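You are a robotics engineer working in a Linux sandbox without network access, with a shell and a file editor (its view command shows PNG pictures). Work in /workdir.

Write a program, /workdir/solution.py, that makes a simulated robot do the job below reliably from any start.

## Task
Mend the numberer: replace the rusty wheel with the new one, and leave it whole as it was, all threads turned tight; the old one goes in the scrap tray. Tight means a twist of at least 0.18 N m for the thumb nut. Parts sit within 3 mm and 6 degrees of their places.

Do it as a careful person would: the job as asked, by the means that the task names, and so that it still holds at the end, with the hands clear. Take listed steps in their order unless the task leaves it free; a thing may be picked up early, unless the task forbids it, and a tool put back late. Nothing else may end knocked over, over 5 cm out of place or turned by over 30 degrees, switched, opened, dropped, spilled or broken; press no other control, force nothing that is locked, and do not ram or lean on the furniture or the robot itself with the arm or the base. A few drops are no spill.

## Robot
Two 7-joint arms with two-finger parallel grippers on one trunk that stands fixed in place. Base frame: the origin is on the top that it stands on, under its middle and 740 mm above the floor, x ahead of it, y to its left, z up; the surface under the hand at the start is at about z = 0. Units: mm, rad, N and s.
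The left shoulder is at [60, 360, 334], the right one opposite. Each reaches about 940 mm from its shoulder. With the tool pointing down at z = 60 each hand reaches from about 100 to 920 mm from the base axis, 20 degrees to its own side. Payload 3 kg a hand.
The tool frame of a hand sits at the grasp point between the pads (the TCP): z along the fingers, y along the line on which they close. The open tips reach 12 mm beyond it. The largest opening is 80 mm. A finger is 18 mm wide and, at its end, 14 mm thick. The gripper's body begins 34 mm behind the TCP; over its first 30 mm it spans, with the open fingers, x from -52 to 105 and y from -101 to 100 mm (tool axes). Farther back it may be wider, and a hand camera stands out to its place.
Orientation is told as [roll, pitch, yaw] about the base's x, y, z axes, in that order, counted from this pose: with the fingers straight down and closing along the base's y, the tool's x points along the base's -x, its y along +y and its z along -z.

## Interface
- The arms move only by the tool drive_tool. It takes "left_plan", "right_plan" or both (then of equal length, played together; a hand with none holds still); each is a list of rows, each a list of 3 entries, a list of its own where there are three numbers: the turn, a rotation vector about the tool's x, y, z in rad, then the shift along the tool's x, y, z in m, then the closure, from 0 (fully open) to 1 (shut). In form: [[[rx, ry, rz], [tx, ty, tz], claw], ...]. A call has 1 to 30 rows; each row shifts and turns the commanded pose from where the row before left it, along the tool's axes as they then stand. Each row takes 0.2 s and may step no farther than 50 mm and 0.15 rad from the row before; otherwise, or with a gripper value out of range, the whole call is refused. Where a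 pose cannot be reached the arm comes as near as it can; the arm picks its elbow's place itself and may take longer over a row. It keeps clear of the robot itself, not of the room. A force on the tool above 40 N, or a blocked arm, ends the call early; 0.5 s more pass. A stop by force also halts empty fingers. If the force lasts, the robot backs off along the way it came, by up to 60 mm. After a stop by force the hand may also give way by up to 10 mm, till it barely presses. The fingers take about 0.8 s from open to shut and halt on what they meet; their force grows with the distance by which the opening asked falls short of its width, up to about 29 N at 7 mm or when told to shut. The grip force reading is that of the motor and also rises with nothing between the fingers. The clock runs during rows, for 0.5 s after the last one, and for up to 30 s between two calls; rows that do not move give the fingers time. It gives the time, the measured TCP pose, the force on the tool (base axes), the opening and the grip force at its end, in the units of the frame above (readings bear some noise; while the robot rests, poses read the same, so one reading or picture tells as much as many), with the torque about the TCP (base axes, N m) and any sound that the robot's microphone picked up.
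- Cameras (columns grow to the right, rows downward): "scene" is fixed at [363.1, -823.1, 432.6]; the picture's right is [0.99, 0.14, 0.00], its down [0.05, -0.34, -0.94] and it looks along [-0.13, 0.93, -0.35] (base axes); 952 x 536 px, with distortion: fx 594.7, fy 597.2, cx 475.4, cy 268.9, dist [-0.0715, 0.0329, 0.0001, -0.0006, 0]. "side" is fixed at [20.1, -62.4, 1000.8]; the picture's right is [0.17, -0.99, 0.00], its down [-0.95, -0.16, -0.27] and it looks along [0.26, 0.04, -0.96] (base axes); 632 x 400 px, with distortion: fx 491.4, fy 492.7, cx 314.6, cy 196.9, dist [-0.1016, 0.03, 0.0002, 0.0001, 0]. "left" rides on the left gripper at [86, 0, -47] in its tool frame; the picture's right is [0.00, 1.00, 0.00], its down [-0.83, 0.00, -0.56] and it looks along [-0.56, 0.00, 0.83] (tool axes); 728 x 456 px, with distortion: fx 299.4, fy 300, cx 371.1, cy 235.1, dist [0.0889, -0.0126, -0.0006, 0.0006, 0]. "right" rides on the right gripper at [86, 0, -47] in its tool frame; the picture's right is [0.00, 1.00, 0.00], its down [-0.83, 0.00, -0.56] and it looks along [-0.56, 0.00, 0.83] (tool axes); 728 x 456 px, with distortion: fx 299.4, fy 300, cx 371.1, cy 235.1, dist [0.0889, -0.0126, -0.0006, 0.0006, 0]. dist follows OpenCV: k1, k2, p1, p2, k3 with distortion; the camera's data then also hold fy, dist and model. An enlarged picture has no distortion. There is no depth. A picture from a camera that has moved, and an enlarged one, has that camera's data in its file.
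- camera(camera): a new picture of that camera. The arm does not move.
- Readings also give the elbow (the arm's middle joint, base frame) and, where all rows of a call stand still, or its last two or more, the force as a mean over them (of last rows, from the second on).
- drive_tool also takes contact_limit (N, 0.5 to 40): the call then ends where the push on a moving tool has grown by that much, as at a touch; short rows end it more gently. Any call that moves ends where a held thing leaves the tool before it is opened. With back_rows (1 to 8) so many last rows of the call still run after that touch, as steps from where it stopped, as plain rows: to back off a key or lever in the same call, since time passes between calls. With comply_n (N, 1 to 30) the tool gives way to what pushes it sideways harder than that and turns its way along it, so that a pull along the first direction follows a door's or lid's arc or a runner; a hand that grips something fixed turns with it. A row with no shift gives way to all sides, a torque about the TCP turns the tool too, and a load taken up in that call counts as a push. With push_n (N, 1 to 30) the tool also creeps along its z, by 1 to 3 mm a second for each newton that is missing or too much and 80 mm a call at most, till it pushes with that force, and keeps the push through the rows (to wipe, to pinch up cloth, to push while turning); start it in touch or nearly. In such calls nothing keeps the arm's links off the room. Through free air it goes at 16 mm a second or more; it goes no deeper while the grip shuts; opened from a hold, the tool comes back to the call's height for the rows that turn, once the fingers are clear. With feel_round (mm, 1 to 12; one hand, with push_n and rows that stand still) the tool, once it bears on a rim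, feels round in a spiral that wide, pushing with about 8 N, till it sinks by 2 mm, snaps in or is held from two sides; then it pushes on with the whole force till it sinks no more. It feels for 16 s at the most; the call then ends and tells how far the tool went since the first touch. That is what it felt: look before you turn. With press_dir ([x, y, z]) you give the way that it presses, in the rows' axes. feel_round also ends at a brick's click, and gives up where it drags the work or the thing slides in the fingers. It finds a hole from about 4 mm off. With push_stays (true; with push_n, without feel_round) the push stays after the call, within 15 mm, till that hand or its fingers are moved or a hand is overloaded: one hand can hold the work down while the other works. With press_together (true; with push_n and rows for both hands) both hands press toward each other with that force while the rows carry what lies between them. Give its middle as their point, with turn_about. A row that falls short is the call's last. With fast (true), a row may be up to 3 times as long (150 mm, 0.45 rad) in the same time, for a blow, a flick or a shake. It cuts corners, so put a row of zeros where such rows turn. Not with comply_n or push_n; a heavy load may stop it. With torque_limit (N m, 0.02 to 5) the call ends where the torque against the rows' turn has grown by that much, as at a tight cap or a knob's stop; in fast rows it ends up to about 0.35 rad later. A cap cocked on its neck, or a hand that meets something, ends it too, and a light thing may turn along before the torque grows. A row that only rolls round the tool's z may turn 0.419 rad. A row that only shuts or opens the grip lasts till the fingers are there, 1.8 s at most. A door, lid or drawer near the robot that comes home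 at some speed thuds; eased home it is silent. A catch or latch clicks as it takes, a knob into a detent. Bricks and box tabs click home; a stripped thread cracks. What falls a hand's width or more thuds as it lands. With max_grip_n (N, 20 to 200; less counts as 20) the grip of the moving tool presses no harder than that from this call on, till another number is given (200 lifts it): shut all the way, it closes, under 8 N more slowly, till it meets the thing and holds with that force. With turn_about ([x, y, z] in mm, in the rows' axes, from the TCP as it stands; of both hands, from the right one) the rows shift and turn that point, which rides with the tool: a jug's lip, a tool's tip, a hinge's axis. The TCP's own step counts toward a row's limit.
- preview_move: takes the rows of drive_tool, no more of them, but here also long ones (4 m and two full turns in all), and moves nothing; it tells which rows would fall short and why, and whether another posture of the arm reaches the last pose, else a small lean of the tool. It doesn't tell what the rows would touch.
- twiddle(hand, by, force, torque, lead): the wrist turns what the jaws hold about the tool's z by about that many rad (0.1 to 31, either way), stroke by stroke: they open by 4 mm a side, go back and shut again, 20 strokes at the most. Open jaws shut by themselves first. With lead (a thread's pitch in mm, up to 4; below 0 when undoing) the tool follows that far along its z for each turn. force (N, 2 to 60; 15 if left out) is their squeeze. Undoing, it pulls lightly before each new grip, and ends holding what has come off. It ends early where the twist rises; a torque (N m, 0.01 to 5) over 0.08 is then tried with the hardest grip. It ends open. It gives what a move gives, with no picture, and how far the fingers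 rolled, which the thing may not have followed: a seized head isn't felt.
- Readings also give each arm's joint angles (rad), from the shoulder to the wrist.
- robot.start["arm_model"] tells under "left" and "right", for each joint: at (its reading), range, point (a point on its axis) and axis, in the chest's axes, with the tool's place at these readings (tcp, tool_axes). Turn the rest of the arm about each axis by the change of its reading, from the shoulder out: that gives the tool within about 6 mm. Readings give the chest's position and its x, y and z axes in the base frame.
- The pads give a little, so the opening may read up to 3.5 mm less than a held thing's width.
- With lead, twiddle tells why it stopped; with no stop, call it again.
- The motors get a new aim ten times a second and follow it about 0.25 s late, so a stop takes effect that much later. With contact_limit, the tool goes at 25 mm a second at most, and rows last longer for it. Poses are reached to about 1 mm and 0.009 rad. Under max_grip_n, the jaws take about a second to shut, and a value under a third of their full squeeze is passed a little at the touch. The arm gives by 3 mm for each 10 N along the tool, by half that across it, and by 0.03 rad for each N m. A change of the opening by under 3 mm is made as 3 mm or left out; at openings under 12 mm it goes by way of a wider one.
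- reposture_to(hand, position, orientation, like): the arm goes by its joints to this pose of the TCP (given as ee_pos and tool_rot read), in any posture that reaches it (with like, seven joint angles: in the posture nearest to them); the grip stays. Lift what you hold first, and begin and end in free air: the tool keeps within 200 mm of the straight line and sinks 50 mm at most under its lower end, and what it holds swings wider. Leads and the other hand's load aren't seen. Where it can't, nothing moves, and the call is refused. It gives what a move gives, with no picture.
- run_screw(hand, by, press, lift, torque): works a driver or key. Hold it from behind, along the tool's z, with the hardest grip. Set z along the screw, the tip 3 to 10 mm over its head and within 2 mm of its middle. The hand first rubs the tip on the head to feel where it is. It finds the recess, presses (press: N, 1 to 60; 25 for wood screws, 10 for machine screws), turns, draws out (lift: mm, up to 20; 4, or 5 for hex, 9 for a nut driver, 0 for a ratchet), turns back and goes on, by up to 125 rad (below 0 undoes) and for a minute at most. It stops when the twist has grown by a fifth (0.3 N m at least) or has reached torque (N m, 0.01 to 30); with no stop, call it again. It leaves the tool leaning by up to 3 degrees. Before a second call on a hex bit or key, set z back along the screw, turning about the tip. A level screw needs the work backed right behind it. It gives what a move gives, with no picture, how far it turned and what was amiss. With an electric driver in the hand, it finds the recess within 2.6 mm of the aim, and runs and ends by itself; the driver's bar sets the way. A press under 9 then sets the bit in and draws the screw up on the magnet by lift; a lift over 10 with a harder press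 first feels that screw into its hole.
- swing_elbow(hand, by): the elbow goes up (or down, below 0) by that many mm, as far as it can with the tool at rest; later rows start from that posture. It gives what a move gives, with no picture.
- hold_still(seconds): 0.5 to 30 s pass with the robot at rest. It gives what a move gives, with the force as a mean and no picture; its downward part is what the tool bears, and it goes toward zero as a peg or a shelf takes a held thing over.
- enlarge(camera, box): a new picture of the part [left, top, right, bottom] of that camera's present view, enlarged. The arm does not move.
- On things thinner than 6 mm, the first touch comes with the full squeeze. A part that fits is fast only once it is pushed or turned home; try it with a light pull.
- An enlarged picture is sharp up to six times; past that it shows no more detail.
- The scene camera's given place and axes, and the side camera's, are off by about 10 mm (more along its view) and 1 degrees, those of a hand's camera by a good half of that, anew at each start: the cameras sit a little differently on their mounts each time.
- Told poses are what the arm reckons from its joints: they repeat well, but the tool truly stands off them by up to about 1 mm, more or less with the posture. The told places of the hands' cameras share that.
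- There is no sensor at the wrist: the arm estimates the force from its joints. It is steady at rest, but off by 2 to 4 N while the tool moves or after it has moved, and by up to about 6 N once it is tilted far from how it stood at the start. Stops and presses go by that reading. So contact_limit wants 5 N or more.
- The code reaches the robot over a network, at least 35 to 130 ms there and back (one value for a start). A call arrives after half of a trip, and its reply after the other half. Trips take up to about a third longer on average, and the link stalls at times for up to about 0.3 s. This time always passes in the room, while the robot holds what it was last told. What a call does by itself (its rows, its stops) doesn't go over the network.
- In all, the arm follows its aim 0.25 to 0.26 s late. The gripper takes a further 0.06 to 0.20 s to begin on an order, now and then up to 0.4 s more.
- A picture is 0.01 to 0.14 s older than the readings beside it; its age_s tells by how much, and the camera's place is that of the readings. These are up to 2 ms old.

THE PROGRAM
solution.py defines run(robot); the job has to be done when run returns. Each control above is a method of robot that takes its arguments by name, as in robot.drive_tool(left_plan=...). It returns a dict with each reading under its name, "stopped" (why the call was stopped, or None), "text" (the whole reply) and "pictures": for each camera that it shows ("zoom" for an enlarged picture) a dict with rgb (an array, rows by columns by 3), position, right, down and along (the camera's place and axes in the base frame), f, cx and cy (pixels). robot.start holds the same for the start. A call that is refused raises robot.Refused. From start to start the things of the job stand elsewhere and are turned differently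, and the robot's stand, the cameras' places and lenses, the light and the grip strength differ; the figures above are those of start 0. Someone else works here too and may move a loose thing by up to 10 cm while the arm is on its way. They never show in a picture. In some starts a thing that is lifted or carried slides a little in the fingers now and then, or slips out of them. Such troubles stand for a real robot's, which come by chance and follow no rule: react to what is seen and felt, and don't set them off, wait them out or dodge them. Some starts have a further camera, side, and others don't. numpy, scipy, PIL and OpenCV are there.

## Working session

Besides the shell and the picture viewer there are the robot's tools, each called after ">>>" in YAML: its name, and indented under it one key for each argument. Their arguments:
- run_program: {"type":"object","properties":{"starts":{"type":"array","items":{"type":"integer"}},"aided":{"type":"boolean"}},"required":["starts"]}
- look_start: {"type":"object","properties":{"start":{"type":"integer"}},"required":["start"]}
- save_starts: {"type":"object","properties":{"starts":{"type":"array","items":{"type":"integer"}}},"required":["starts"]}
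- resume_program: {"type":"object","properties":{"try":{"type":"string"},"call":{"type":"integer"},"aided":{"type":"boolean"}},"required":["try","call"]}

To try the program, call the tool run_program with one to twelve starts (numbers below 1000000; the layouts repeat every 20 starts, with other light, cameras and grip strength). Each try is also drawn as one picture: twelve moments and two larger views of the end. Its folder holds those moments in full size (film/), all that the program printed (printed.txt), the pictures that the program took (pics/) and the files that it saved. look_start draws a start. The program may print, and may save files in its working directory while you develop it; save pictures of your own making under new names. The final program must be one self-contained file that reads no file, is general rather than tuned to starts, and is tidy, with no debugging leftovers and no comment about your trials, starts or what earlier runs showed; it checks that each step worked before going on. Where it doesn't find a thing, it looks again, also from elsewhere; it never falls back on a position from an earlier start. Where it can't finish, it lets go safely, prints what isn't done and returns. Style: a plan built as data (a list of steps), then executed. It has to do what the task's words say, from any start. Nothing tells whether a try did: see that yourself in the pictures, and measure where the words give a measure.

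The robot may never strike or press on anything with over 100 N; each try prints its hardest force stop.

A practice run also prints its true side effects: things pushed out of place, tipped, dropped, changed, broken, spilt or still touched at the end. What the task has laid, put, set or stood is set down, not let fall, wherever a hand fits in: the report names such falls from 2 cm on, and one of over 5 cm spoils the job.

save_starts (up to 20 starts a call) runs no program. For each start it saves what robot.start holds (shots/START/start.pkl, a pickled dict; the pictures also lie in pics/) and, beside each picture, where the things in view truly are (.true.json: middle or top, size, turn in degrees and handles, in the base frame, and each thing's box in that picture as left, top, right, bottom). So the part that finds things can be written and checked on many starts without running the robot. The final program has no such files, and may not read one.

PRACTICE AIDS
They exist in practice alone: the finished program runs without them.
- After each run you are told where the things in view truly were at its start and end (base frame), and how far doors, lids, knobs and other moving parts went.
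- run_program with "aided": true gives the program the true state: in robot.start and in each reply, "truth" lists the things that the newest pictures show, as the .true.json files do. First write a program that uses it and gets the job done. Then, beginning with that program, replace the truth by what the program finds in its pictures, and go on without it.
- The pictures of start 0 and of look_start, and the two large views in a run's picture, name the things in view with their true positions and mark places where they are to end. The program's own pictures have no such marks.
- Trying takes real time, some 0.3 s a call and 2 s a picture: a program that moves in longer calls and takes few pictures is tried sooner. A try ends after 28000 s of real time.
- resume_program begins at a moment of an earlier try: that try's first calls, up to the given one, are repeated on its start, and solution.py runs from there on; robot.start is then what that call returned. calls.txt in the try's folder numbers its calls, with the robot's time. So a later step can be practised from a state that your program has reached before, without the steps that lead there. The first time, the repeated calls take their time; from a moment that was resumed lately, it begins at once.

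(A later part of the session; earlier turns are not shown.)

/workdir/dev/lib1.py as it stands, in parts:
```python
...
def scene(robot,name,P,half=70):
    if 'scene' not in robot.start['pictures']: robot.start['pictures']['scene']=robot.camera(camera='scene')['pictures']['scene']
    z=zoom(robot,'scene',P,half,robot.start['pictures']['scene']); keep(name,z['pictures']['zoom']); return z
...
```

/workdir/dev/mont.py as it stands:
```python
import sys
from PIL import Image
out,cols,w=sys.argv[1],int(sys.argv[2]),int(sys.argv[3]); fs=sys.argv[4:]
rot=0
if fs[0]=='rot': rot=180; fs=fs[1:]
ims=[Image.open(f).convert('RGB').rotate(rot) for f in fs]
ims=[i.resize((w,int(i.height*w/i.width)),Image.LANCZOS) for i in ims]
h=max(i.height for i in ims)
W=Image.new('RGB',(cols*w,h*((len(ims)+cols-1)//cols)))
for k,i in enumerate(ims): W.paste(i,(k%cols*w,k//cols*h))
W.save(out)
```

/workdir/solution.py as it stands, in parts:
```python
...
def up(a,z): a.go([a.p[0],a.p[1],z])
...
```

View /workdir/dev/m.png

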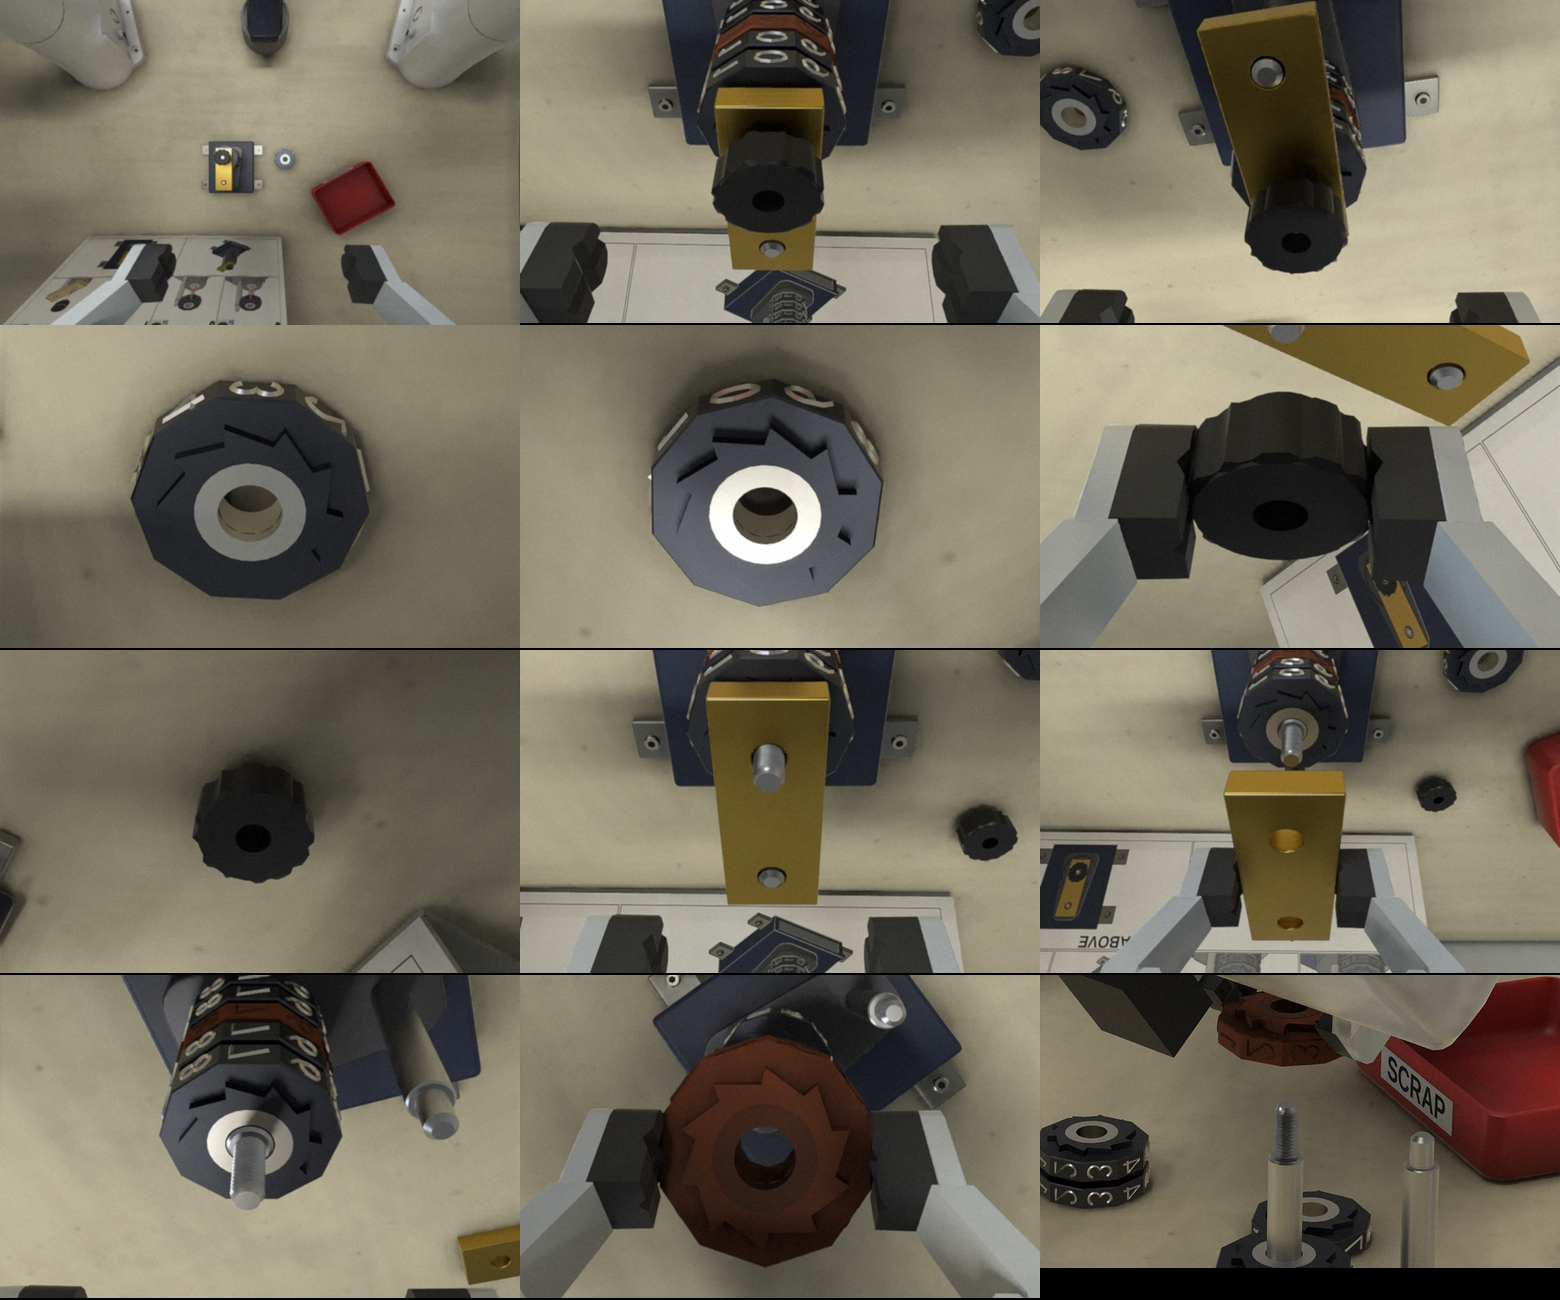

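```bash
cd /workdir && df -h . | tail -1; ls runs/011_start0/pics runs/007_start0/pics | head -24; cat runs/011_start0/pics/*zoom*.json | head -40 | tr -d '\n '; echo; grep -h -i "fall short" runs/*/printed.txt | head -8 | cut -c1-420; grep -h -o "stopped in row[^']*" runs/*/printed.txt | sort | uniq -c | sort -rn | head -5| cut -c1-300; python3 - <<'EOF'
import pickle
S=pickle.load(open('/workdir/shots/3/start.pkl','rb'))
print(S.keys()); print(S['arm_model']['left']); print({k:v for k,v in S['pictures']['left'].items() if k!='rgb'})
import json,glob
print(open(glob.glob('/workdir/shots/3/pics/*scene.true.json')[0]).read()[:2500].replace('\n','').replace('  ',''))
EOF
```

```text
/dev/vda        252G  1.7G   80G   3% /
runs/007_start0/pics:
000_left.json
000_left.png
000_right.json
000_right.png
000_scene.json
000_scene.png
000_side.json
000_side.png
014_zoom.json
014_zoom.png
021_zoom.json
021_zoom.png
024_zoom.json
024_zoom.png
027_zoom.json
027_zoom.png
030_zoom.json
030_zoom.png
037_zoom.json
037_zoom.png
040_zoom.json
040_zoom.png
044_zoom.json
{"position":[370.0,-61.8,207.3],"right":[0.1535,-0.9881,0.0037],"down":[-0.8182,-0.125,0.5612],"along":[-0.554,-0.0892,-0.8277],"f":736.0,"cx":365.6,"cy":134.6,"age_s":0.041}
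{'stopped': None, 'text': "left hand would fall short: row 1, 2 (row 1: the arm would meet the robot's body; short by 31.0 mm and 0.0 rad; no clear posture reaches the last pose from here)", 'left hand would fall short': "row 1, 2 (row 1: the arm would meet the robot's body; short by 31.0 mm and 0.0 rad; no clear posture reaches the last pose from here)", 'truth': [{'name': 'wheel', 'centre': [285.0, -75.0, 36.0], 's
{'stopped': None, 'text': 'left hand would fall short: row 2 (row 2: joint 3, 7 at its end (1 is at the shoulder); short by 2.0 mm and 0.105 rad; another posture of the arm reaches the last pose)', 'left hand would fall short': 'row 2 (row 2: joint 3, 7 at its end (1 is at the shoulder); short by 2.0 mm and 0.105 rad; another posture of the arm reaches the last pose)', 'truth': [{'name': 'wheel', 'centre': [285.0, -7
{'stopped': None, 'text': "left hand would fall short: row 1 (row 1: the arm would meet the robot's body; short by 34.0 mm and 0.0 rad; no clear posture reaches the last pose from here; it does with the tool turned by [-0.367, 0.367, 0.0] rad about the base axes)", 'left hand would fall short': "row 1 (row 1: the arm would meet the robot's body; short by 34.0 mm and 0.0 rad; no clear posture reaches the last pose fro
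     11 stopped in row 7 (left hand): the force on the tool changed by as much 
     10 stopped in row 2 (left hand): it sank and bears again, or is held from 
      5 stopped in row 2 (left hand): it sank and bears again, or is held from two sides; the commanded pose is now the measured one ["left joints allow a turn about the tool
      5 stopped in row 2 (left hand): it sank and bears again, or is held from two sides; the commanded pose is now the measured one
      4 stopped in row 4 (left hand): the force on the tool changed by as much 
dict_keys(['stopped', 'text', 'clock', 'left_ee_pos', 'left_tool_rot', 'left_ft_force', 'left_torque', 'left_width', 'left_finger_force', 'left_joint angles', 'left_elbow', 'right_ee_pos', 'right_tool_rot', 'right_ft_force', 'right_torque', 'right_width', 'right_finger_force', 'right_joint angles', 'right_elbow', 'chest position', 'chest axes', 'pictures', 'arm_model'])
{'at': [0.33563, -0.06737, 0.07767, 2.06368, 0.00593, 1.14616, 0.41068], 'range': [[-2.86234, 2.86234], [-1.72788, 1.72788], [-2.86234, 2.86234], [0.10472, 3.03687], [-2.86234, 2.86234], [-0.57596, 3.12414], [-3.64774, 2.07694]], 'point': [[60.0, 360.0, 0.0], [60.0, 360.0, 0.0], [39.9, 367.0, 315.3], [115.3, 333.9, 320.9], [467.0, 180.2, 237.4], [467.0, 180.2, 237.4], [547.5, 145.1, 130.3]], 'axis': [[0.0, 0.0, -1.0], [0.3294, 0.9442, 0.0], [0.0635, -0.0222, -0.9977], [0.4016, 0.9158, 0.0052], [-0.8349, 0.3637, 0.413], [0.3994, 0.9168, -0.0001], [0.001, -0.0003, 1.0]], 'slides': [False, False, False, False, False, False, False], 'tcp': [547.4, 145.1, 30.3], 'tool_axes': [[-1.0, 0.0001, 0.001], [0.0001, 1.0, 0.0003], [-0.001, 0.0003, -1.0]]}
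{'position': array([462. , 145.1, 411.4]), 'right': array([4.0e-04, 1.0e+00, 2.4e-03]), 'down': array([ 0.8282, -0.0018,  0.5605]), 'along': array([ 0.5605,  0.0017, -0.8282]), 'f': 299.4, 'cx': 371.1, 'cy': 235.1, 'fy': 300.0, 'dist': array([ 0.0889, -0.0126, -0.0006,  0.0006,  0.    ]), 'model': 'radial', 'age_s': 0.031}
{"time_s": 0.0, "things": [{"name": "wheel", "centre": [385.0, -75.0, 36.0], "size": [47.0, 45.0, 12.0], "yaw": -90.0, "tilt": 0, "foot_top_z": [30.0, 42.0], "box": [369, 425, 408, 446]}, {"name": "wheel", "centre": [385.0, -75.0, 48.0], "size": [47.0, 45.0, 12.0], "yaw": -90.0, "tilt": 0, "foot_top_z": [42.0, 54.0], "box": [368, 418, 407, 438]}, {"name": "wheel", "centre": [500.0, -72.0, 6.0], "size": [47.0, 45.0, 12.0], "yaw": 62.0, "tilt": 0, "foot_top_z": [0.0, 12.0], "box": [433, 387, 469, 415]}, {"name": "wheel", "centre": [385.0, -75.0, 72.0], "size": [47.0, 45.0, 12.0], "yaw": -90.0, "tilt": 0, "foot_top_z": [66.0, 78.0], "box": [366, 402, 407, 422]}, {"name": "wheel", "centre": [385.0, -75.0, 84.0], "size": [47.0, 45.0, 12.0], "yaw": -90.0, "tilt": 0, "foot_top_z": [78.0, 90.0], "box": [365, 390, 407, 415]}, {"name": "brass bridge", "centre": [406.0, -75.0, 96.0], "size": [30.0, 78.0, 9.0], "yaw": -90.0, "tilt": 0, "foot_top_z": [91.0, 100.0], "box": [365, 358, 430, 406]}, {"name": "thumb nut", "centre": [385.0, -75.0, 108.0], "size": [30.0, 30.0, 17.0], "yaw": -90.0, "tilt": 0, "foot_top_z": [100.0, 117.0], "box": [371, 367, 397, 391]}, {"name": "rusty wheel", "centre": [385.0, -75.0, 60.0], "size": [47.0, 45.0, 12.0], "yaw": -90.0, "tilt": 0, "foot_top_z": [54.0, 66.0], "box": [367, 410, 407, 430]}, {"name": "scrap tray", "top": [469.0, 200.0, 4.0], "size": [134.0, 104.0], "yaw": -92.0}, {"name": "numberer leaflet", "centre": [659.0, -55.0,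 133.0], "size": [420.0, 193.0, 265.0], "yaw": -94.0, "tilt": 0, "foot_top_z": [0.0, 265.0], "box": [377, 139, 681, 446]}, {"name": "scrap tray", "centre": [469.0, 200.0, 16.0], "size": [140.0, 110.0, 32.0], "yaw": -92.0, "tilt": 0, "foot_top_z": [0.0, 32.0], "box": [326, 302, 362, 356]}]}
```

```bash
cd /workdir && grep -h "fall short" runs/*/printed.txt | grep -o "^{'stopped[^{]*" | cut -c1-200 | sort | uniq -c | sort -rn | head; grep -h -o "the force on the tool changed.*" runs/*/printed.txt | sort | uniq -c | sort -rn | head -4| cut -c1-400; grep -h -o "come off.*" runs/*/printed.txt | head -2 | cut -c1-200; ls runs/007_start0/pics | grep true | head -3;  python3 dev/mont.py dev/m.png 2 728 runs/006_start0/s0.png runs/006_start0/c5.png
```

```text
      1 {'stopped': None, 'text': 'left hand would fall short: row 2 (row 2: joint 3, 7 at its end (1 is at the shoulder); short by 2.0 mm and 0.105 rad; another posture of the arm reaches the last pose)', 'l
      1 {'stopped': None, 'text': "left hand would fall short: row 1, 2 (row 1: the arm would meet the robot's body; short by 31.0 mm and 0.0 rad; no clear posture reaches the last pose from here)", 'left han
      1 {'stopped': None, 'text': "left hand would fall short: row 1 (row 1: the arm would meet the robot's body; short by 34.0 mm and 0.0 rad; no clear posture reaches the last pose from here; it does with t
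     22 the force on the tool changed by as much 
      4 the force on the tool changed by as much as was asked; the commanded pose now lies on the row's line, as far along as the tool got 
      1 the force on the tool changed by as muc 
come off its thread and is still held | ['clock: 194.3', 'right_ee_pos: [284.7, -75.0, 128.1]', 'right_tool_rot: [0.012, -0.007, -1.391]', 'right_ft_force: [1.7, -0.1, -1.2]', 'right_torque: [0.14, 0.
come off its thread and is still held']
```

View /workdir/dev/m.png

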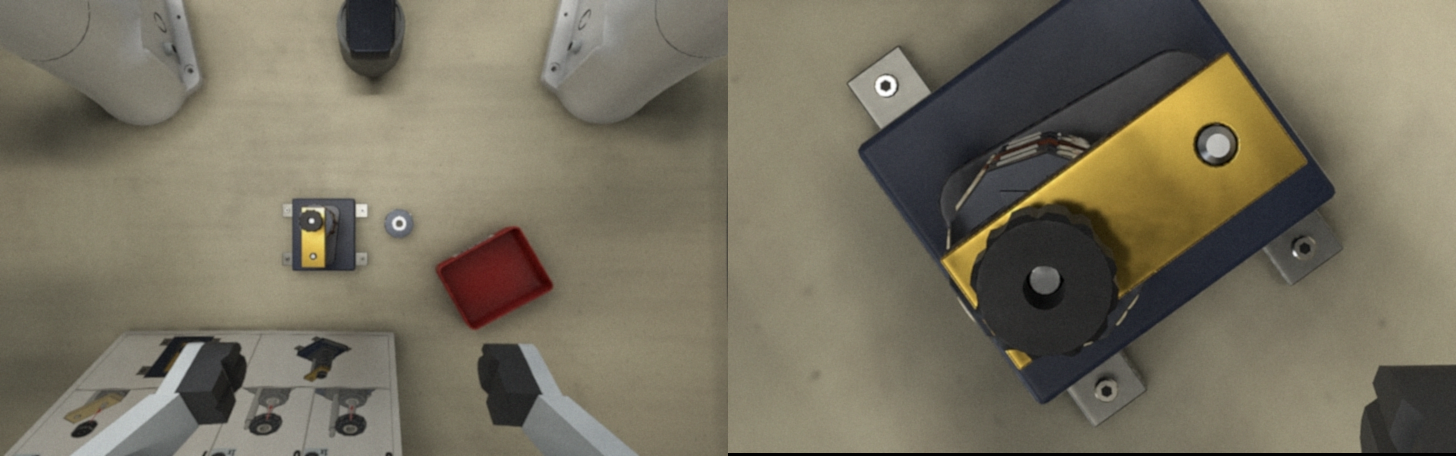

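```bash
mkdir -p /workdir/dev/src && cd /workdir/dev/src && cat > a_core.py <<'EOF'
"""Mend the numberer: swap its rusty wheel for the new one and scrap the old one.

The left hand does the work and the looking. A pose is (x, y, z, roll, lean, yaw) in mm and rad.
A hand's frame is upright when the fingers point down: they close along y, the camera is at -x.
A part's frame lies on its underside, in the middle of the hole that goes on the spindle.
"""
import math
from dataclasses import dataclass

import cv2
import numpy as np
from scipy.spatial.transform import Rotation

TURN = 2 * math.pi
FLAT = TURN / 10                     # from one digit of a wheel to the next
TOOL = np.diag([-1.0, 1.0, -1.0])    # the robot's tool axes in the hand's frame


class Setback(Exception):
    """A step went wrong in a way that another attempt may put right."""


class Slipped(Setback):
    """The held part has left the fingers."""


class GiveUp(Exception):
    """The job cannot be finished."""


# ---------------------------------------------------------------- geometry

def pose(x=0.0, y=0.0, z=0.0, roll=0.0, lean=0.0, yaw=0.0):
    return np.array([x, y, z, roll, lean, yaw], float)


def matrix(p):
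    m = np.eye(4)
    m[:3, :3] = Rotation.from_euler("xyz", p[3:]).as_matrix()
    m[:3, 3] = p[:3]
    return m


def wrap(angle, period=TURN):
    return (angle + period / 2) % period - period / 2


def vector(m, near_yaw=0.0):
    p = np.r_[m[:3, 3], Rotation.from_matrix(m[:3, :3]).as_euler("xyz")]
    p[5] = near_yaw + wrap(p[5] - near_yaw)
    return p


def chain(a, b, near_yaw=0.0):
    """Pose b, which is given in frame a, in a's own parent frame."""
    return vector(matrix(a) @ matrix(b), near_yaw)


def inverse(p):
    return vector(np.linalg.inv(matrix(p)))


def carry(p, points):
    m = matrix(p)
    return np.asarray(points, float) @ m[:3, :3].T + m[:3, 3]


def at_height(p, z):
    return np.r_[p[:2], z, p[3:]]


def raised(p, dz):
    return at_height(p, p[2] + dz)


def apart(a, b):
    return float(np.linalg.norm(np.asarray(a)[:2] - np.asarray(b)[:2]))


def tilt(p):
    return math.acos(np.clip(matrix(p)[2, 2], -1, 1))


def between(start, goals, step, turn):
    """Evenly spaced poses from start through the goals, without start itself."""
    way = []
    for goal in goals:
        change = goal - start
        n = max(1, math.ceil(np.linalg.norm(change[:3]) / step),
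                math.ceil(np.linalg.norm(change[3:]) / turn))
        way += [start + change * (i + 1) / n for i in range(n)]
        start = goal
    return way


EOF
cat > b_hand.py <<'EOF'
# ---------------------------------------------------------------- the hands

class Hand:
    """Moves one arm to poses in the base frame and keeps track of its commanded pose."""

    def __init__(self, robot, side):
        self.robot, self.side, self.reply = robot, side, robot.start
        self.aim = self.pose
        self.opening = self.width
        self.load = None

    def reading(self, name):
        return self.reply[f"{self.side}_{name}"]

    @property
    def width(self):
        return self.reading("width")

    @property
    def pose(self):
        """The measured pose; the joints tell how far the yaw is wound up."""
        p = np.r_[self.reading("ee_pos"), self.reading("tool_rot")].astype(float)
        q = self.reading("joint angles")
        wound = (q[6] - q[0] - q[2] - q[4] / 2) * (1 if self.side == "left" else -1)
        p[5] = wound + wrap(p[5] - wound)
        return p

    def rows(self, way):
        rows, before = [], matrix(self.aim)
        for p in way:
            step = np.linalg.inv(before) @ matrix(p)
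            turn = TOOL @ Rotation.from_matrix(step[:3, :3]).as_rotvec()
            rows.append([turn.tolist(), (TOOL @ step[:3, 3] / 1000).tolist(), 1 - self.opening / 80])
            before = matrix(p)
        return {f"{self.side}_plan": rows}

    def reaches(self, *goals):
        way = between(self.aim, goals, 400, 0.5)
        told = self.robot.preview_move(**self.rows(way))
        return not told.get(f"{self.side} hand would fall short")

    def drive(self, way, **options):
        """Play the way, and return why it was stopped, if it was."""
        for i in range(0, len(way), 30):
            piece, start = way[i:i + 30], self.aim
            self.reply = self.robot.drive_tool(**self.rows(piece), **options)
            stop, self.aim = self.reply["stopped"], piece[-1]
            if stop and "row's line" in stop:
                line = np.array([start] + between(start, piece, 0.1, 0.002))
                self.aim = line[np.linalg.norm(line[:, :3] - self.pose[:3], axis=1).argmin()]
            elif stop:
                self.aim = self.pose
            if self.load and self.width < self.load.kind.width - 8:
                raise Slipped(f"the {self.load.name} has left the fingers")
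            if stop:
                return stop
        return None

    def move(self, *goals, step=30):
        stop = self.drive(between(self.aim, goals, step, 0.13))
        if stop:
            raise Setback(f"a move was stopped: {stop}")
        off = self.pose - self.aim
        if np.linalg.norm(off[:3]) > 4 or np.linalg.norm(off[3:]) > 0.04:
            self.aim = self.pose
            raise Setback("the arm fell short of a pose")

    def lower(self, z, force=7):
        """Go straight down to z or to a touch, and return the height reached."""
        self.drive(between(self.aim, [at_height(self.aim, z)], 4, 0.13), contact_limit=force)
        return self.pose[2]

    def feel(self, radius):
        """Feel round on a rim for the way down, and return the height reached."""
        down = TOOL @ matrix(self.aim)[:3, :3].T @ [0, 0, -1.0]
        self.drive([self.aim] * 2, push_n=8, feel_round=radius, press_dir=down.tolist())
        self.aim = self.pose
        return self.aim[2]

    def jaws(self, opening):
        self.opening = opening
        self.drive([self.aim] * 2)
        return self.width

    def twiddle(self, **options):
        self.reply = self.robot.twiddle(hand=self.side, **options)
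        self.aim, self.opening = self.pose, self.width
        return self.reply["stopped"] or ""

    def reposture(self, goal, joints):
        try:
            self.reply = self.robot.reposture_to(
                hand=self.side, position=goal[:3].tolist(),
                orientation=wrap(goal[3:]).tolist(), like=list(joints))
        except self.robot.Refused:
            return False
        self.aim = self.pose if self.reply["stopped"] else np.r_[
            goal[:5], self.pose[5] + wrap(goal[5] - self.pose[5])]
        return True


EOF
cat > c_room.py <<'EOF'
# ---------------------------------------------------------------- the parts and the room

LEAN = 0.66                          # lets the palm pass beside the stud
WHEEL_HEIGHT = 12.0
STACK_FOOT = 30.0
WHEEL_COUNT = 5
BRIDGE_SEAT = 91.0
NUT_SEAT = 100.0
STUD_TIP = 111.0
PITCH = 1.25
TIGHT = 0.3                          # N m asked of the wrist, well over the 0.18 needed
MID_YAW = -1.7                       # the middle of the left wrist's range
YAW_REACH = 2.3


@dataclass(eq=False)
class Kind:
    name: str
    low: tuple                       # corners of the bounding box
    high: tuple
    width: float                     # between the pads
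    opening: float
    grips: list                      # upright hand poses in the part's frame
    seat_grip: np.ndarray            # the hand's pose for work on the spindle


WHEEL = Kind("wheel", (-24, -24, 0), (24, 24, 12), 44.6, 58,
             [pose(z=13.2, yaw=(k + 0.5) * FLAT) for k in range(10)],
             pose(1.8, 2.4, 16.0, lean=LEAN, yaw=1.5 * FLAT))
BRIDGE = Kind("bridge", (-18, -15, 0), (60, 15, 9), 29.6, 44,
              [pose(21, z=13.2), pose(21, z=13.2, yaw=math.pi)], pose(21, z=13.2))
NUT = Kind("nut", (-15, -15, 0), (15, 15, 17), 28.2, 44,
           [pose(z=17, yaw=k * TURN / 12) for k in range(12)], pose(z=17))


@dataclass(eq=False)
class Part:
    name: str
    kind: Kind
    seat: np.ndarray                 # its place in the numberer's frame
    state: str = "seated"            # seated, held, loose, lost or scrapped
    pose: np.ndarray = None          # in the base frame, when last seen
    held: np.ndarray = None          # in the hand's frame
    rusty: bool = False


def box_points(low, high, spacing=12):
    """Points on the faces of a box."""
    axes = [np.linspace(a, b, 1 + math.ceil((b - a) / spacing)) for a, b in zip(low, high)]
    grid = np.stack(np.meshgrid(*axes), -1).reshape(-1, 3)
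    return grid[((grid == low) | (grid == high)).any(1)]


HAND_BODY = np.vstack([box_points(*corners) for corners in (
    ((-19, -101, 34), (19, 101, 50), 12),        # palm
    ((-31, -102, 50), (31, 102, 100), 20),
    ((0, -16, 34), (52, 16, 100), 12),           # block opposite the camera
    ((-108, -25, 34), (0, 25, 100), 16),         # camera
    ((-48, -48, 100), (48, 48, 180), 30),        # wrist
    ((-110, -110, 200), (110, 110, 320), 55))])


def hand_points(opening, load=None):
    points = [HAND_BODY]
    for side in (-1, 1):
        points.append(box_points((-9, opening / 2, -12), (9, opening / 2 + 14, 10), 9) * [1, side, 1])
        points.append(box_points((-11, opening / 2, 10), (11, opening / 2 + 26, 34), 12) * [1, side, 1])
    if load:
        points.append(carry(load.held, box_points(load.kind.low, load.kind.high)))
    return np.vstack(points)


def box_distance(place, low, high, points):
    m = matrix(place)
    local = (points - m[:3, 3]) @ m[:3, :3]
    outside = np.maximum(low - local, local - high)
    return np.linalg.norm(np.maximum(outside, 0), axis=-1) + np.minimum(outside.max(-1), 0)


class Room:
    """Where things stand, and how much room that leaves the hand."""

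    def __init__(self, robot):
        self.numberer = self.tray = self.leaflet = None
        self.parts = []
        self.bare = lambda points: np.zeros(len(points), bool)
        shoulders = [robot.start["arm_model"][side]["point"][0] for side in ("left", "right")]
        self.robot_boxes = [(pose(x, y), (-150, -100, 0), (90, 100, 330)) for x, y, _ in shoulders]
        self.robot_boxes.append((pose(), (-100, -55, 0), (105, 55, 90)))

    def boxes(self, without=()):
        boxes = list(self.robot_boxes)
        if self.numberer is not None and "numberer" not in without:
            boxes += [(self.numberer, (-38, -66, 0), (76, 66, 8)),
                      (self.numberer, (-38, -48, 0), (76, 48, STACK_FOOT)),
                      (self.numberer, (-25, -25, 0), (61, 25, 118))]
        if self.tray is not None:
            boxes += [(self.tray, (-70, y - 3, 0), (70, y + 3, 32)) for y in (-53, 53)]
            boxes += [(self.tray, (x - 3, -55, 0), (x + 3, 55, 32)) for x in (-68, 68)]
            if "tray" not in without:
                boxes.append((self.tray, (-70, -55, 0), (70, 55, 32)))
        if self.leaflet is not None:
            boxes.append(self.leaflet)
        return boxes + [(p.pose, p.kind.low, p.kind.high) for p in self.parts
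                        if p.state in ("loose", "scrapped") and p not in without]

    def clearance(self, points, without=()):
        """The least distance from the points (the last axis but one) to anything in the room."""
        return np.min([box_distance(*box, points).min(-1) for box in self.boxes(without)], axis=0)

    def room_along(self, way, body, without=()):
        return float(self.clearance(np.vstack([carry(p, body) for p in way]), without))


EOF
cat > d_true_eyes.py <<'EOF'
class Eyes:
    def __init__(self, hand, room):
        self.hand, self.room, self.robot = hand, room, hand.robot
        self.lens = self.robot.start["pictures"]["left"]; self.known = {}
    def shoot(self, tag, P=None, half=45):
        if P is None: r = self.robot.camera(camera="left"); pic = r["pictures"]["left"]
        else:
            m = matrix(self.hand.pose); R = m[:3,:3] @ TOOL
            d = (np.array(P[:3]) - m[:3,3] - R @ [86,0,-47]) @ R @ np.array([[0,1,0],[-.8265,0,-.5628],[-.5628,0,.8265]]).T
            x, y = d[:2]/d[2]; q = 1+.0889*(x*x+y*y); L = self.lens
            u, v = L['cx']+L['f']*x*q, L['cy']+L['f']*y*q; h = max(38, half*L['f']/d[2]); w = h*728/456
            h = min(h,228); w = min(w,364); u = np.clip(u,w,728-w); v = np.clip(v,h,456-h)
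            r = self.robot.enlarge(camera="left", box=[int(u-w),int(v-h),int(u+w),int(v+h)]); pic = r["pictures"]["zoom"]
        self.truth = r["truth"]; dev_keep(tag, pic, self.hand, r["truth"])
    def poses(self, name):
        out = []
        for t in self.truth:
            if t["name"] == name and "centre" in t:
                c = np.array(t["centre"]); yaw = math.radians(t["yaw"])
                if "wheel" in name: p = pose(*(c-[0,0,6]), yaw=yaw+1.5*math.pi)
                elif "bridge" in name: p = chain(pose(*c, yaw=yaw+math.pi/2), pose(-21,0,-4.5))
                elif "nut" in name: p = pose(*(c-[0,0,8.5]), yaw=yaw)
                elif "leaflet" in name: p = pose(*c[:2], yaw=yaw+math.pi/2)
                else: p = pose(*c[:2], yaw=yaw)
                p[3] = math.radians(t["tilt"]); out.append(p)
        return out
    def name(self, part): return "rusty wheel" if part.rusty else {"wheel":"wheel","nut":"thumb nut","bridge":"brass bridge"}[part.kind.name]
    def survey(self):
        self.shoot("survey"); room = self.room
        if room.numberer is None: room.numberer = pose(*self.poses("rusty wheel")[0][:2])
        room.tray = self.poses("scrap tray")[0]
        room.leaflet = (chain(self.poses("numberer leaflet")[0], pose(-97, lean=-math.atan2(265,193))), (0,-212,-400), (330,212,0))
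        room.bare = lambda P: np.ones(len(P), bool)
    def loose(self, part):
        c = [p for p in self.poses(self.name(part)) if apart(p, self.room.numberer) > 3 and all(apart(p,o.pose) > 10 for o in self.room.parts if o is not part and o.state=="loose" and o.kind is part.kind and not o.rusty)]
        return c
    def sight(self, part, guess, tag):
        self.shoot(tag+":"+part.name, carry(guess, (np.array(part.kind.low)+part.kind.high)/2), 55 if part.kind is BRIDGE else 42)
        c = [p for p in self.poses(self.name(part)) if np.linalg.norm(p[:3]-guess[:3]) < 11]
        return min(c, key=lambda p: np.linalg.norm(p[:3]-guess[:3])) if c else None
EOF
cat > e_job0.py <<'EOF'
SURVEY = pose(350, 0, 400, lean=0.6)
def wound(p): return np.r_[p[:5], MID_YAW + wrap(p[5] - MID_YAW)]
class Job:
    def __init__(self, robot):
        self.robot = robot
        self.hand, self.other = Hand(robot, "left"), Hand(robot, "right")
        self.room = Room(robot); self.eyes = Eyes(self.hand, self.room)
    def body(self): return hand_points(self.hand.width, self.hand.load)
    def route(self, goal):
        hand, body = self.hand, self.body()
        low = max(hand.aim[2], goal[2])
        for z in [low] + [z for z in (60, 100, 150, 200, 260, 330, 400) if z > low + 10]:
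            a, b = at_height(hand.aim, z), at_height(goal, z)
            for mid in ([], [np.r_[SURVEY[:2], ((a+b)/2)[2:]]]):
                way = [a] + between(a, mid + [b], 15, 0.12)
                if self.room.room_along(way, body) > 14 and hand.reaches(a, *mid, b, goal):
                    return [p for p, q in zip([a, *mid, b, goal], [hand.aim, a, *mid, b]) if abs(p-q).max() > 1e-6]
    def travel(self, goal):
        way = self.route(goal)
        if way is None: raise Setback("no way to %s" % goal)
        self.hand.move(*way)
    def grip_room(self, g, kind, without):
        return self.room.room_along([raised(g, dz) for dz in (0, 10, 25, 50, 90, 130)], hand_points(kind.opening), without)
    def usable(self, g, kind, without, need=5):
        return abs(g[5]-MID_YAW) < YAW_REACH and self.grip_room(g, kind, without) > need
    def spot(self, part, yaws, grips):
        """Free place for the part where all the grips fit."""
        room = self.room
        xy = np.stack(np.meshgrid(np.arange(170, 560, 20.), np.arange(-320, 321, 20.)), -1).reshape(-1, 2)
        xy = xy[np.argsort(np.linalg.norm(xy - room.numberer[:2], axis=1))]
        others = [carry(p.pose, (np.array(p.kind.low)+p.kind.high)/2) for p in room.parts if p.state == "loose" and p is not part]
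        c = (np.array(part.kind.low)+part.kind.high)/2
        for x, y in xy:
            if any(apart((x, y), o) < 110 for o in others): continue
            if room.clearance(np.array([[x, y, 5.]]), [part]) < 60: continue
            for yaw in yaws:
                p = chain(pose(x, y, yaw=yaw), pose(-c[0])); gs = [wound(chain(p, g)) for g in grips]
                if all(self.usable(g, part.kind, [part], 20) for g in gs) and all(self.hand.reaches(at_height(self.hand.aim,200), at_height(g,200), g) for g in gs): return p
        raise GiveUp("no free place")
    def close_on(self, part, g):
        hand = self.hand
        hand.move(raised(g, 16), step=20)
        z = hand.lower(g[2], 8)
        if z > g[2] + 2.5: hand.move(raised(g, 40)); raise Setback("touched something")
        if abs(hand.jaws(0) - part.kind.width) > 1.5:
            w = hand.width; hand.jaws(part.kind.opening); hand.move(raised(g, 40)); raise Setback("width %.1f" % w)
        part.held = chain(inverse(hand.pose), part.pose); part.state, hand.load = "held", part
        self.eyes.sight(part, part.pose, "grip")
    def let_go(self, part, state):
        hand = self.hand; part.pose = chain(hand.pose, part.held); part.pose[3:5] = 0
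        hand.load, part.state = None, state
        hand.jaws(part.kind.opening if state != "scrapped" else 54); hand.move(raised(hand.aim, 35), step=12)
        p = self.eyes.sight(part, part.pose, "put")
        if p is not None: part.pose = p
    def lift_off(self, part):
        hand = self.hand; part.pose = chain(self.room.numberer, part.seat); g = wound(chain(part.pose, part.kind.seat_grip))
        hand.jaws(part.kind.opening); self.travel(at_height(g, 150)); self.eyes.sight(part, part.pose, "seat")
        self.close_on(part, g)
        if part.kind is NUT:
            joints = hand.reading("joint angles"); hand.load = None
            for _ in range(6):
                stop = hand.twiddle(by=-31, force=20, lead=-PITCH)
                if stop: break
            if "come off" not in stop: raise GiveUp(stop)
            hand.opening = 0; hand.load = part
            hand.move(raised(hand.aim, 15), step=5); hand.move(at_height(hand.aim, 170)); hand.reposture(at_height(g, 170), joints)
        else:
            hand.move(at_height(g, g[2] - part.pose[2] + STUD_TIP + 4), step=8); hand.move(raised(hand.aim, 22))
        self.eyes.sight(part, chain(hand.pose, part.held), "held")
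    def find(self, part):
        self.travel(SURVEY); self.eyes.survey(); c = self.eyes.loose(part)
        if not c:
            if self.eyes.sight(part, chain(self.room.numberer, part.seat), "fell") is not None: part.state = "seated"; return
            raise GiveUp("not found")
        part.pose = c[0]; part.state = "loose"; print("found", part.name, part.pose)
        if abs(part.pose[3]) > .1 or abs(part.pose[2]) > 5:
            self.travel(pose(*part.pose[:2], 170, 0, .6, -1.)); self.eyes.sight(part, part.pose, "askew"); raise GiveUp("askew")
    def pick(self, part, grips):
        hand = self.hand; hand.jaws(part.kind.opening)
        gs = [wound(chain(part.pose, g)) for g in grips]
        gs = sorted((g for g in gs if self.usable(g, part.kind, [part])), key=lambda g: -min(self.grip_room(g, part.kind, [part]), 25) + 3*abs(g[5]-MID_YAW))
        g = next((g for g in gs if hand.reaches(at_height(hand.aim,200), at_height(g,200), g)), None)
        if g is None: return False
        rel = chain(inverse(part.pose), g)
        for dz in (110, 35):
            self.travel(raised(g, dz)) if dz > 50 else hand.move(raised(g, dz))
            p = self.eyes.sight(part, part.pose, "loose")
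            if p is None: part.state = "lost"; raise Setback("moved")
            part.pose = p; part.pose[2] = round(p[2]/4)*4; g = chain(p, rel, g[5])
        self.close_on(part, g); hand.move(raised(hand.aim, 40), step=12)
        self.eyes.sight(part, chain(hand.pose, part.held), "held")
        return True
    def put(self, part, p, state="loose"):
        g = wound(chain(p, inverse(part.held))); self.travel(raised(g, 40))
        self.eyes.sight(part, chain(self.hand.pose, part.held), "held")
        self.hand.move(raised(g, 12), step=15); z = self.hand.lower(g[2]-3, 6); print("  set down", round(z-g[2],1)); self.let_go(part, state)
    def get(self, part):
        if part.state == "lost": self.find(part)
        if part.state == "seated": self.lift_off(part)
    def lay_aside(self, part):
        self.get(part)
        if part.state == "held":
            y = chain(self.room.numberer, part.seat)[5]
            self.put(part, self.spot(part, [y] if part.kind is WHEEL else [y, y-math.pi/2, y-math.pi], [inverse(part.held)]))
    def scrap(self, part):
        self.get(part); hand = self.hand; room = self.room
        if part.state == "loose" and not self.pick(part, part.kind.grips): raise GiveUp("no grip")
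        self.travel(pose(room.tray[0]+60, room.tray[1]-40, 190, 0, LEAN, -.6)); self.eyes.shoot("tray"); room.tray = self.eyes.poses("scrap tray")[0]
        lean0 = inverse(part.held)[4]; cands = []
        for dl in (0, .15, .3):
            for yaw in np.arange(-3.8, .6, .2):
                g = pose(lean=abs(lean0-dl), yaw=yaw); pts = carry(g, carry(part.held, [[24*math.cos(a), 24*math.sin(a), 0] for a in np.arange(0, TURN, .3)]))
                g[:3] = np.r_[room.tray[:2]-pts[:, :2].mean(0), 4-pts[:, 2].min()]
                c = room.room_along([raised(g, dz) for dz in (0, 10, 25, 50)], hand_points(54), ["tray"])
                if c > 4: cands.append((dl*20-min(c, 10), g))
        g = next((g for _, g in sorted(cands, key=lambda c: c[0]) if hand.reaches(at_height(g, 190), g)), None)
        if g is None: raise GiveUp("tray out of reach")
        print("  tray grip", g); self.travel(raised(g, 60)); hand.move(raised(g, 34)); print("  set down", hand.lower(g[2]-3, 6)-g[2]); self.let_go(part, "scrapped")
        hand.move(raised(hand.aim, 60))
    def fit(self, part):
        hand, kind = self.hand, part.kind; seat = chain(self.room.numberer, part.seat)
        if part.state == "lost": self.find(part)
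        if part.state == "seated": return
        if part.state == "loose" and not self.pick(part, kind.grips if kind is NUT else [kind.seat_grip]):
            gs = [g for g in kind.grips if abs(wound(chain(seat, g))[5]-MID_YAW) < 2]
            if not self.pick(part, gs): raise GiveUp("no grip")
            self.put(part, self.spot(part, [seat[5]], [inverse(part.held), kind.seat_grip]))
            if not self.pick(part, [kind.seat_grip]): raise GiveUp("no grip")
        if kind is NUT: seat[5] = part.held[5]; seat[2] = 108.6
        g = wound(chain(seat, inverse(part.held))); tip = g[2]-seat[2]+STUD_TIP
        self.travel(at_height(g, tip+24)); t = self.eyes.sight(part, chain(hand.pose, part.held), "held")
        if t is None: raise GiveUp("not in hand")
        off = chain(inverse(chain(hand.pose, part.held)), t); print("  in hand off", off)
        if kind is not NUT and np.linalg.norm(off[:2]) > 1.3:
            part.held = chain(inverse(hand.pose), np.r_[t[:3], 0, 0, t[5]]); g = wound(chain(seat, inverse(part.held)))
        hand.reposture(at_height(g, tip+24), hand.reading("joint angles"))
        for attempt in range(4):
            hand.move(at_height(g, tip+5), step=10); z = hand.lower(g[2]-2, 8); print("  insert", round(z-g[2],1), (hand.pose-g)[:2])
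            for k in range(3):
                if z < g[2]+2.2 or kind is NUT: break
                z0 = z; z = hand.feel(3); print("  feel", round(z-g[2],1), (hand.pose-g)[:2])
                if z > z0-1.5: break
                if z > g[2]+2.2: z = hand.lower(g[2]-2, 8); print("  on", round(z-g[2],1))
            if z < g[2]+2.2: break
            hand.move(raised(hand.aim, 4))
        else: raise GiveUp("does not go on")
        if kind is NUT:
            hand.load = None
            for _ in range(6):
                stop = hand.twiddle(by=31, force=20, lead=PITCH, torque=TIGHT)
                if stop: break
            print("  nut:", stop); hand.load = part; part.held = chain(inverse(hand.pose), chain(self.room.numberer, part.seat))
        self.let_go(part, "seated"); hand.move(at_height(hand.aim, 150)); self.eyes.sight(part, part.pose, "seated")
    def start(self, _):
        o, h = self.other, self.hand
        o.move(at_height(o.aim, 480), pose(380, -450, 480)); h.move(at_height(h.aim, 420), at_height(SURVEY, 420), SURVEY)
        self.eyes.survey(); N = self.room.numberer
        self.new.pose = self.eyes.loose(self.new)[0]; self.new.state = "loose"
        h.move(pose(330, 60, 380, lean=.6, yaw=-1.57)); self.eyes.shoot("survey2")
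        for z, lean, yaw in ((240, .6, 0), (145, 0, 0), (145, 0, -1.57), (145, 0, -3.14), (200, .3, -3.6), (150, LEAN, -2.2)):
            self.travel(chain(N, pose(0, 0, z, 0, lean, yaw), MID_YAW)); self.eyes.shoot("cal", carry(N, [20, 0, 75]), 62)

def run(robot):
    job = Job(robot)
    wheels = [Part("wheel %d" % k, WHEEL, pose(z=STACK_FOOT+k*WHEEL_HEIGHT, yaw=math.pi), rusty=k == 2) for k in range(5)]
    nut, bridge = Part("nut", NUT, pose(z=NUT_SEAT)), Part("bridge", BRIDGE, pose(z=BRIDGE_SEAT))
    job.new = new = Part("new wheel", WHEEL, wheels[2].seat, "lost"); job.room.parts = wheels + [nut, bridge, new]
    plan = [(job.start, None)] + [(job.lay_aside, p) for p in (nut, bridge, wheels[4], wheels[3])] + [(job.scrap, wheels[2])] + [(job.fit, p) for p in (new, wheels[3], wheels[4], bridge, nut)]
    try:
        for step, part in plan:
            for attempt in range(4):
                print("STEP", step.__name__, part and part.name, job.hand.reply["clock"])
                try: step(part); break
                except Slipped as e:
                    print("SLIP", e, job.hand.pose, job.hand.reply["stopped"]); job.hand.load = None; part.state = "lost"; job.hand.jaws(part.kind.opening); job.eyes.shoot("slip"); job.hand.move(at_height(job.hand.aim, 170))
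                except Setback as e: print("SETBACK", e)
            else: raise GiveUp("too many")
        job.travel(SURVEY); job.eyes.survey(); print("DONE")
    except GiveUp as e: print("GIVE UP", e)
EOF
cat > z_log.py <<'EOF'


# ---- dev logging
import pickle as _pk
np.set_printoptions(precision=2, suppress=True, linewidth=200)
_N = [0]
def dev_keep(tag, pic, hand, truth):
    d = {k: v for k, v in pic.items() if k != "rgb"}
    d.update(png=cv2.imencode(".png", pic["rgb"])[1], tag=tag, hand=hand.pose, width=hand.width, truth=truth, clock=hand.reply["clock"],
             held=None if hand.load is None else hand.load.held)
    _pk.dump(d, open("p%03d.pkl" % _N[0], "wb")); _N[0] += 1
_LOG = open("moves.txt", "w")
def _logged(name):
    f = getattr(Hand, name)
    def g(self, *a, **k):
        try: return f(self, *a, **k)
        finally:
            r = self.reply; e = self.pose - self.aim; L = self.load
            tr = [(t["centre"], t["yaw"], t["tilt"]) for t in r.get("truth", []) if L and "centre" in t and np.linalg.norm(np.array(t["centre"]) - self.pose[:3]) < 25]
            print(r["clock"], name, list(k), self.aim, "err", e[:3], (e[3:] * 1000).round(), "F", r[self.side + "_ft_force"], "w", self.width, (r["stopped"] or "")[:150],
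                  [(k2, v) for k2, v in r.items() if not k2.startswith(("left", "right", "chest", "truth", "text", "pictures", "stop", "clock", "arm_"))] or "", tr or "", file=_LOG, flush=True)
    setattr(Hand, name, g)
for _n in ("drive", "twiddle", "reposture"): _logged(_n)
EOF
cat a_core.py b_hand.py c_room.py d_true_eyes.py e_job0.py z_log.py > /workdir/solution.py; cd /workdir; python3 -c "
import ast;ast.parse(open('solution.py').read())"
```

```text
(no output)
```

>>> run_program:
  starts: [1,2]
  aided: true

```text
start 1: the program crashed; ended at 7 s after 3 calls; force stops 0; side effects: none; picture: runs/013_start1/film.png
truly, at the start (base frame, mm): wheel middle [335.0, -75.0, 36.0], turned -90.0 degrees; wheel middle [335.0, -75.0, 48.0], turned -90.0 degrees; wheel middle [179.0, -102.0, 6.0], turned -23.0 degrees; wheel middle [335.0, -75.0, 72.0], turned -90.0 degrees; wheel middle [335.0, -75.0, 84.0], turned -90.0 degrees; brass bridge middle [356.0, -75.0, 96.0], turned -90.0 degrees; thumb nut middle [335.0, -75.0, 108.0], turned -90.0 degrees; rusty wheel middle [335.0, -75.0, 60.0], turned -90.0 degrees; scrap tray top [398.0, 217.0, 4.0], turned -128.0 degrees; numberer leaflet middle [615.0, 9.0, 133.0], turned -91.0 degrees; scrap tray middle [398.0, 217.0, 16.0], turned -128.0 degrees
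truly, at the end (base frame, mm): wheel middle [335.0, -75.0, 36.0], turned -90.0 degrees; wheel middle [335.0, -75.0, 48.0], turned -90.0 degrees; wheel middle [179.0, -102.0, 6.0], turned -23.0 degrees; wheel middle [335.0, -75.0, 72.0], turned -90.0 degrees; wheel middle [335.0, -75.0, 84.0], turned -90.0 degrees; brass bridge middle [356.0, -75.0, 96.0], turned -90.0 degrees; thumb nut middle [335.0, -75.0, 108.0], turned -90.0 degrees; rusty wheel middle [335.0, -75.0, 60.0], turned -90.0 degrees; scrap tray top [398.0, 217.0, 4.0], turned -128.0 degrees; numberer leaflet middle [615.0, 9.0, 133.0], turned -91.0 degrees
STEP start None 0.0
Traceback (most recent call last):
  File "solution.py", line 523, in run
    try: step(part); break
         ~~~~^^^^^^
  File "solution.py", line 507, in start
    self.eyes.survey(); N = self.room.numberer
    ~~~~~~~~~~~~~~~~^^
  File "solution.py", line 341, in survey
    room.tray = self.poses("scrap tray")[0]
                ~~~~~~~~~~~~~~~~~~~~~~~~^^^
IndexError: list index out of range

start 2: the program crashed; ended at 0 s after 1 calls; force stops 0; side effects: none; picture: runs/013_start2/film.png
truly, at the start (base frame, mm): wheel middle [335.0, -75.0, 36.0], turned -90.0 degrees; wheel middle [335.0, -75.0, 48.0], turned -90.0 degrees; wheel middle [289.0, -205.0, 6.0], turned -162.0 degrees; wheel middle [335.0, -75.0, 72.0], turned -90.0 degrees; wheel middle [335.0, -75.0, 84.0], turned -90.0 degrees; brass bridge middle [356.0, -75.0, 96.0], turned -90.0 degrees; thumb nut middle [335.0, -75.0, 108.0], turned -90.0 degrees; rusty wheel middle [335.0, -75.0, 60.0], turned -90.0 degrees; scrap tray top [234.0, 200.0, 4.0], turned -118.0 degrees; numberer leaflet middle [577.0, 29.0, 133.0], turned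 -80.0 degrees
truly, at the end (base frame, mm): wheel middle [335.0, -75.0, 36.0], turned -90.0 degrees; wheel middle [335.0, -75.0, 48.0], turned -90.0 degrees; wheel middle [289.0, -205.0, 6.0], turned -162.0 degrees; wheel middle [335.0, -75.0, 72.0], turned -90.0 degrees; wheel middle [335.0, -75.0, 84.0], turned -90.0 degrees; brass bridge middle [356.0, -75.0, 96.0], turned -90.0 degrees; thumb nut middle [335.0, -75.0, 108.0], turned -90.0 degrees; rusty wheel middle [335.0, -75.0, 60.0], turned -90.0 degrees; scrap tray top [234.0, 200.0, 4.0], turned -118.0 degrees; numberer leaflet middle [577.0, 29.0, 133.0], turned -80.0 degrees
STEP start None 0.0
Traceback (most recent call last):
  File "solution.py", line 523, in run
    try: step(part); break
         ~~~~^^^^^^
  File "solution.py", line 506, in start
    o.move(at_height(o.aim, 480), pose(380, -450, 480)); h.move(at_height(h.aim, 420), at_height(SURVEY, 420), SURVEY)
    ~~~~~~^^^^^^^^^^^^^^^^^^^^^^^^^^^^^^^^^^^^^^^^^^^^^
  File "solution.py", line 155, in move
    stop = self.drive(between(self.aim, goals, step, 0.13))
  File "solution.py", line 545, in g
    try: return f(self, *a, **k)
                ~^^^^^^^^^^^^^^^
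  File "solution.py", line 141, in drive
    self.reply = self.robot.drive_tool(**self.rows(piece), **options)
                 ~~~~~~~~~~~~~~~~~~~~~^^^^^^^^^^^^^^^^^^^^^^^^^^^^^^^
Refused: -0.0012499999999999734 is not a number from 0 to 1
```

```bash
cd /workdir/dev/src && python3 - <<'EOF'
s=open('b_hand.py').read()
s=s.replace("""        self.aim = self.pose
        self.opening = self.width
        self.load = None""","""        self.aim = self.pose
        self.opening = 80.0
        self.load = None""")
open('b_hand.py','w').write(s)
s=open('d_true_eyes.py').read()
s=s.replace("""if t["name"] == name and "centre" in t:
                c = np.array(t["centre"]);""","""if t["name"] == name:
                c = np.array(t.get("centre") or t["top"]);""").replace('math.radians(t["tilt"])','math.radians(t.get("tilt",0))')
open('d_true_eyes.py','w').write(s)
EOF
cat a_core.py b_hand.py c_room.py d_true_eyes.py e_job0.py z_log.py > /workdir/solution.py
```

```text
(no output)
```

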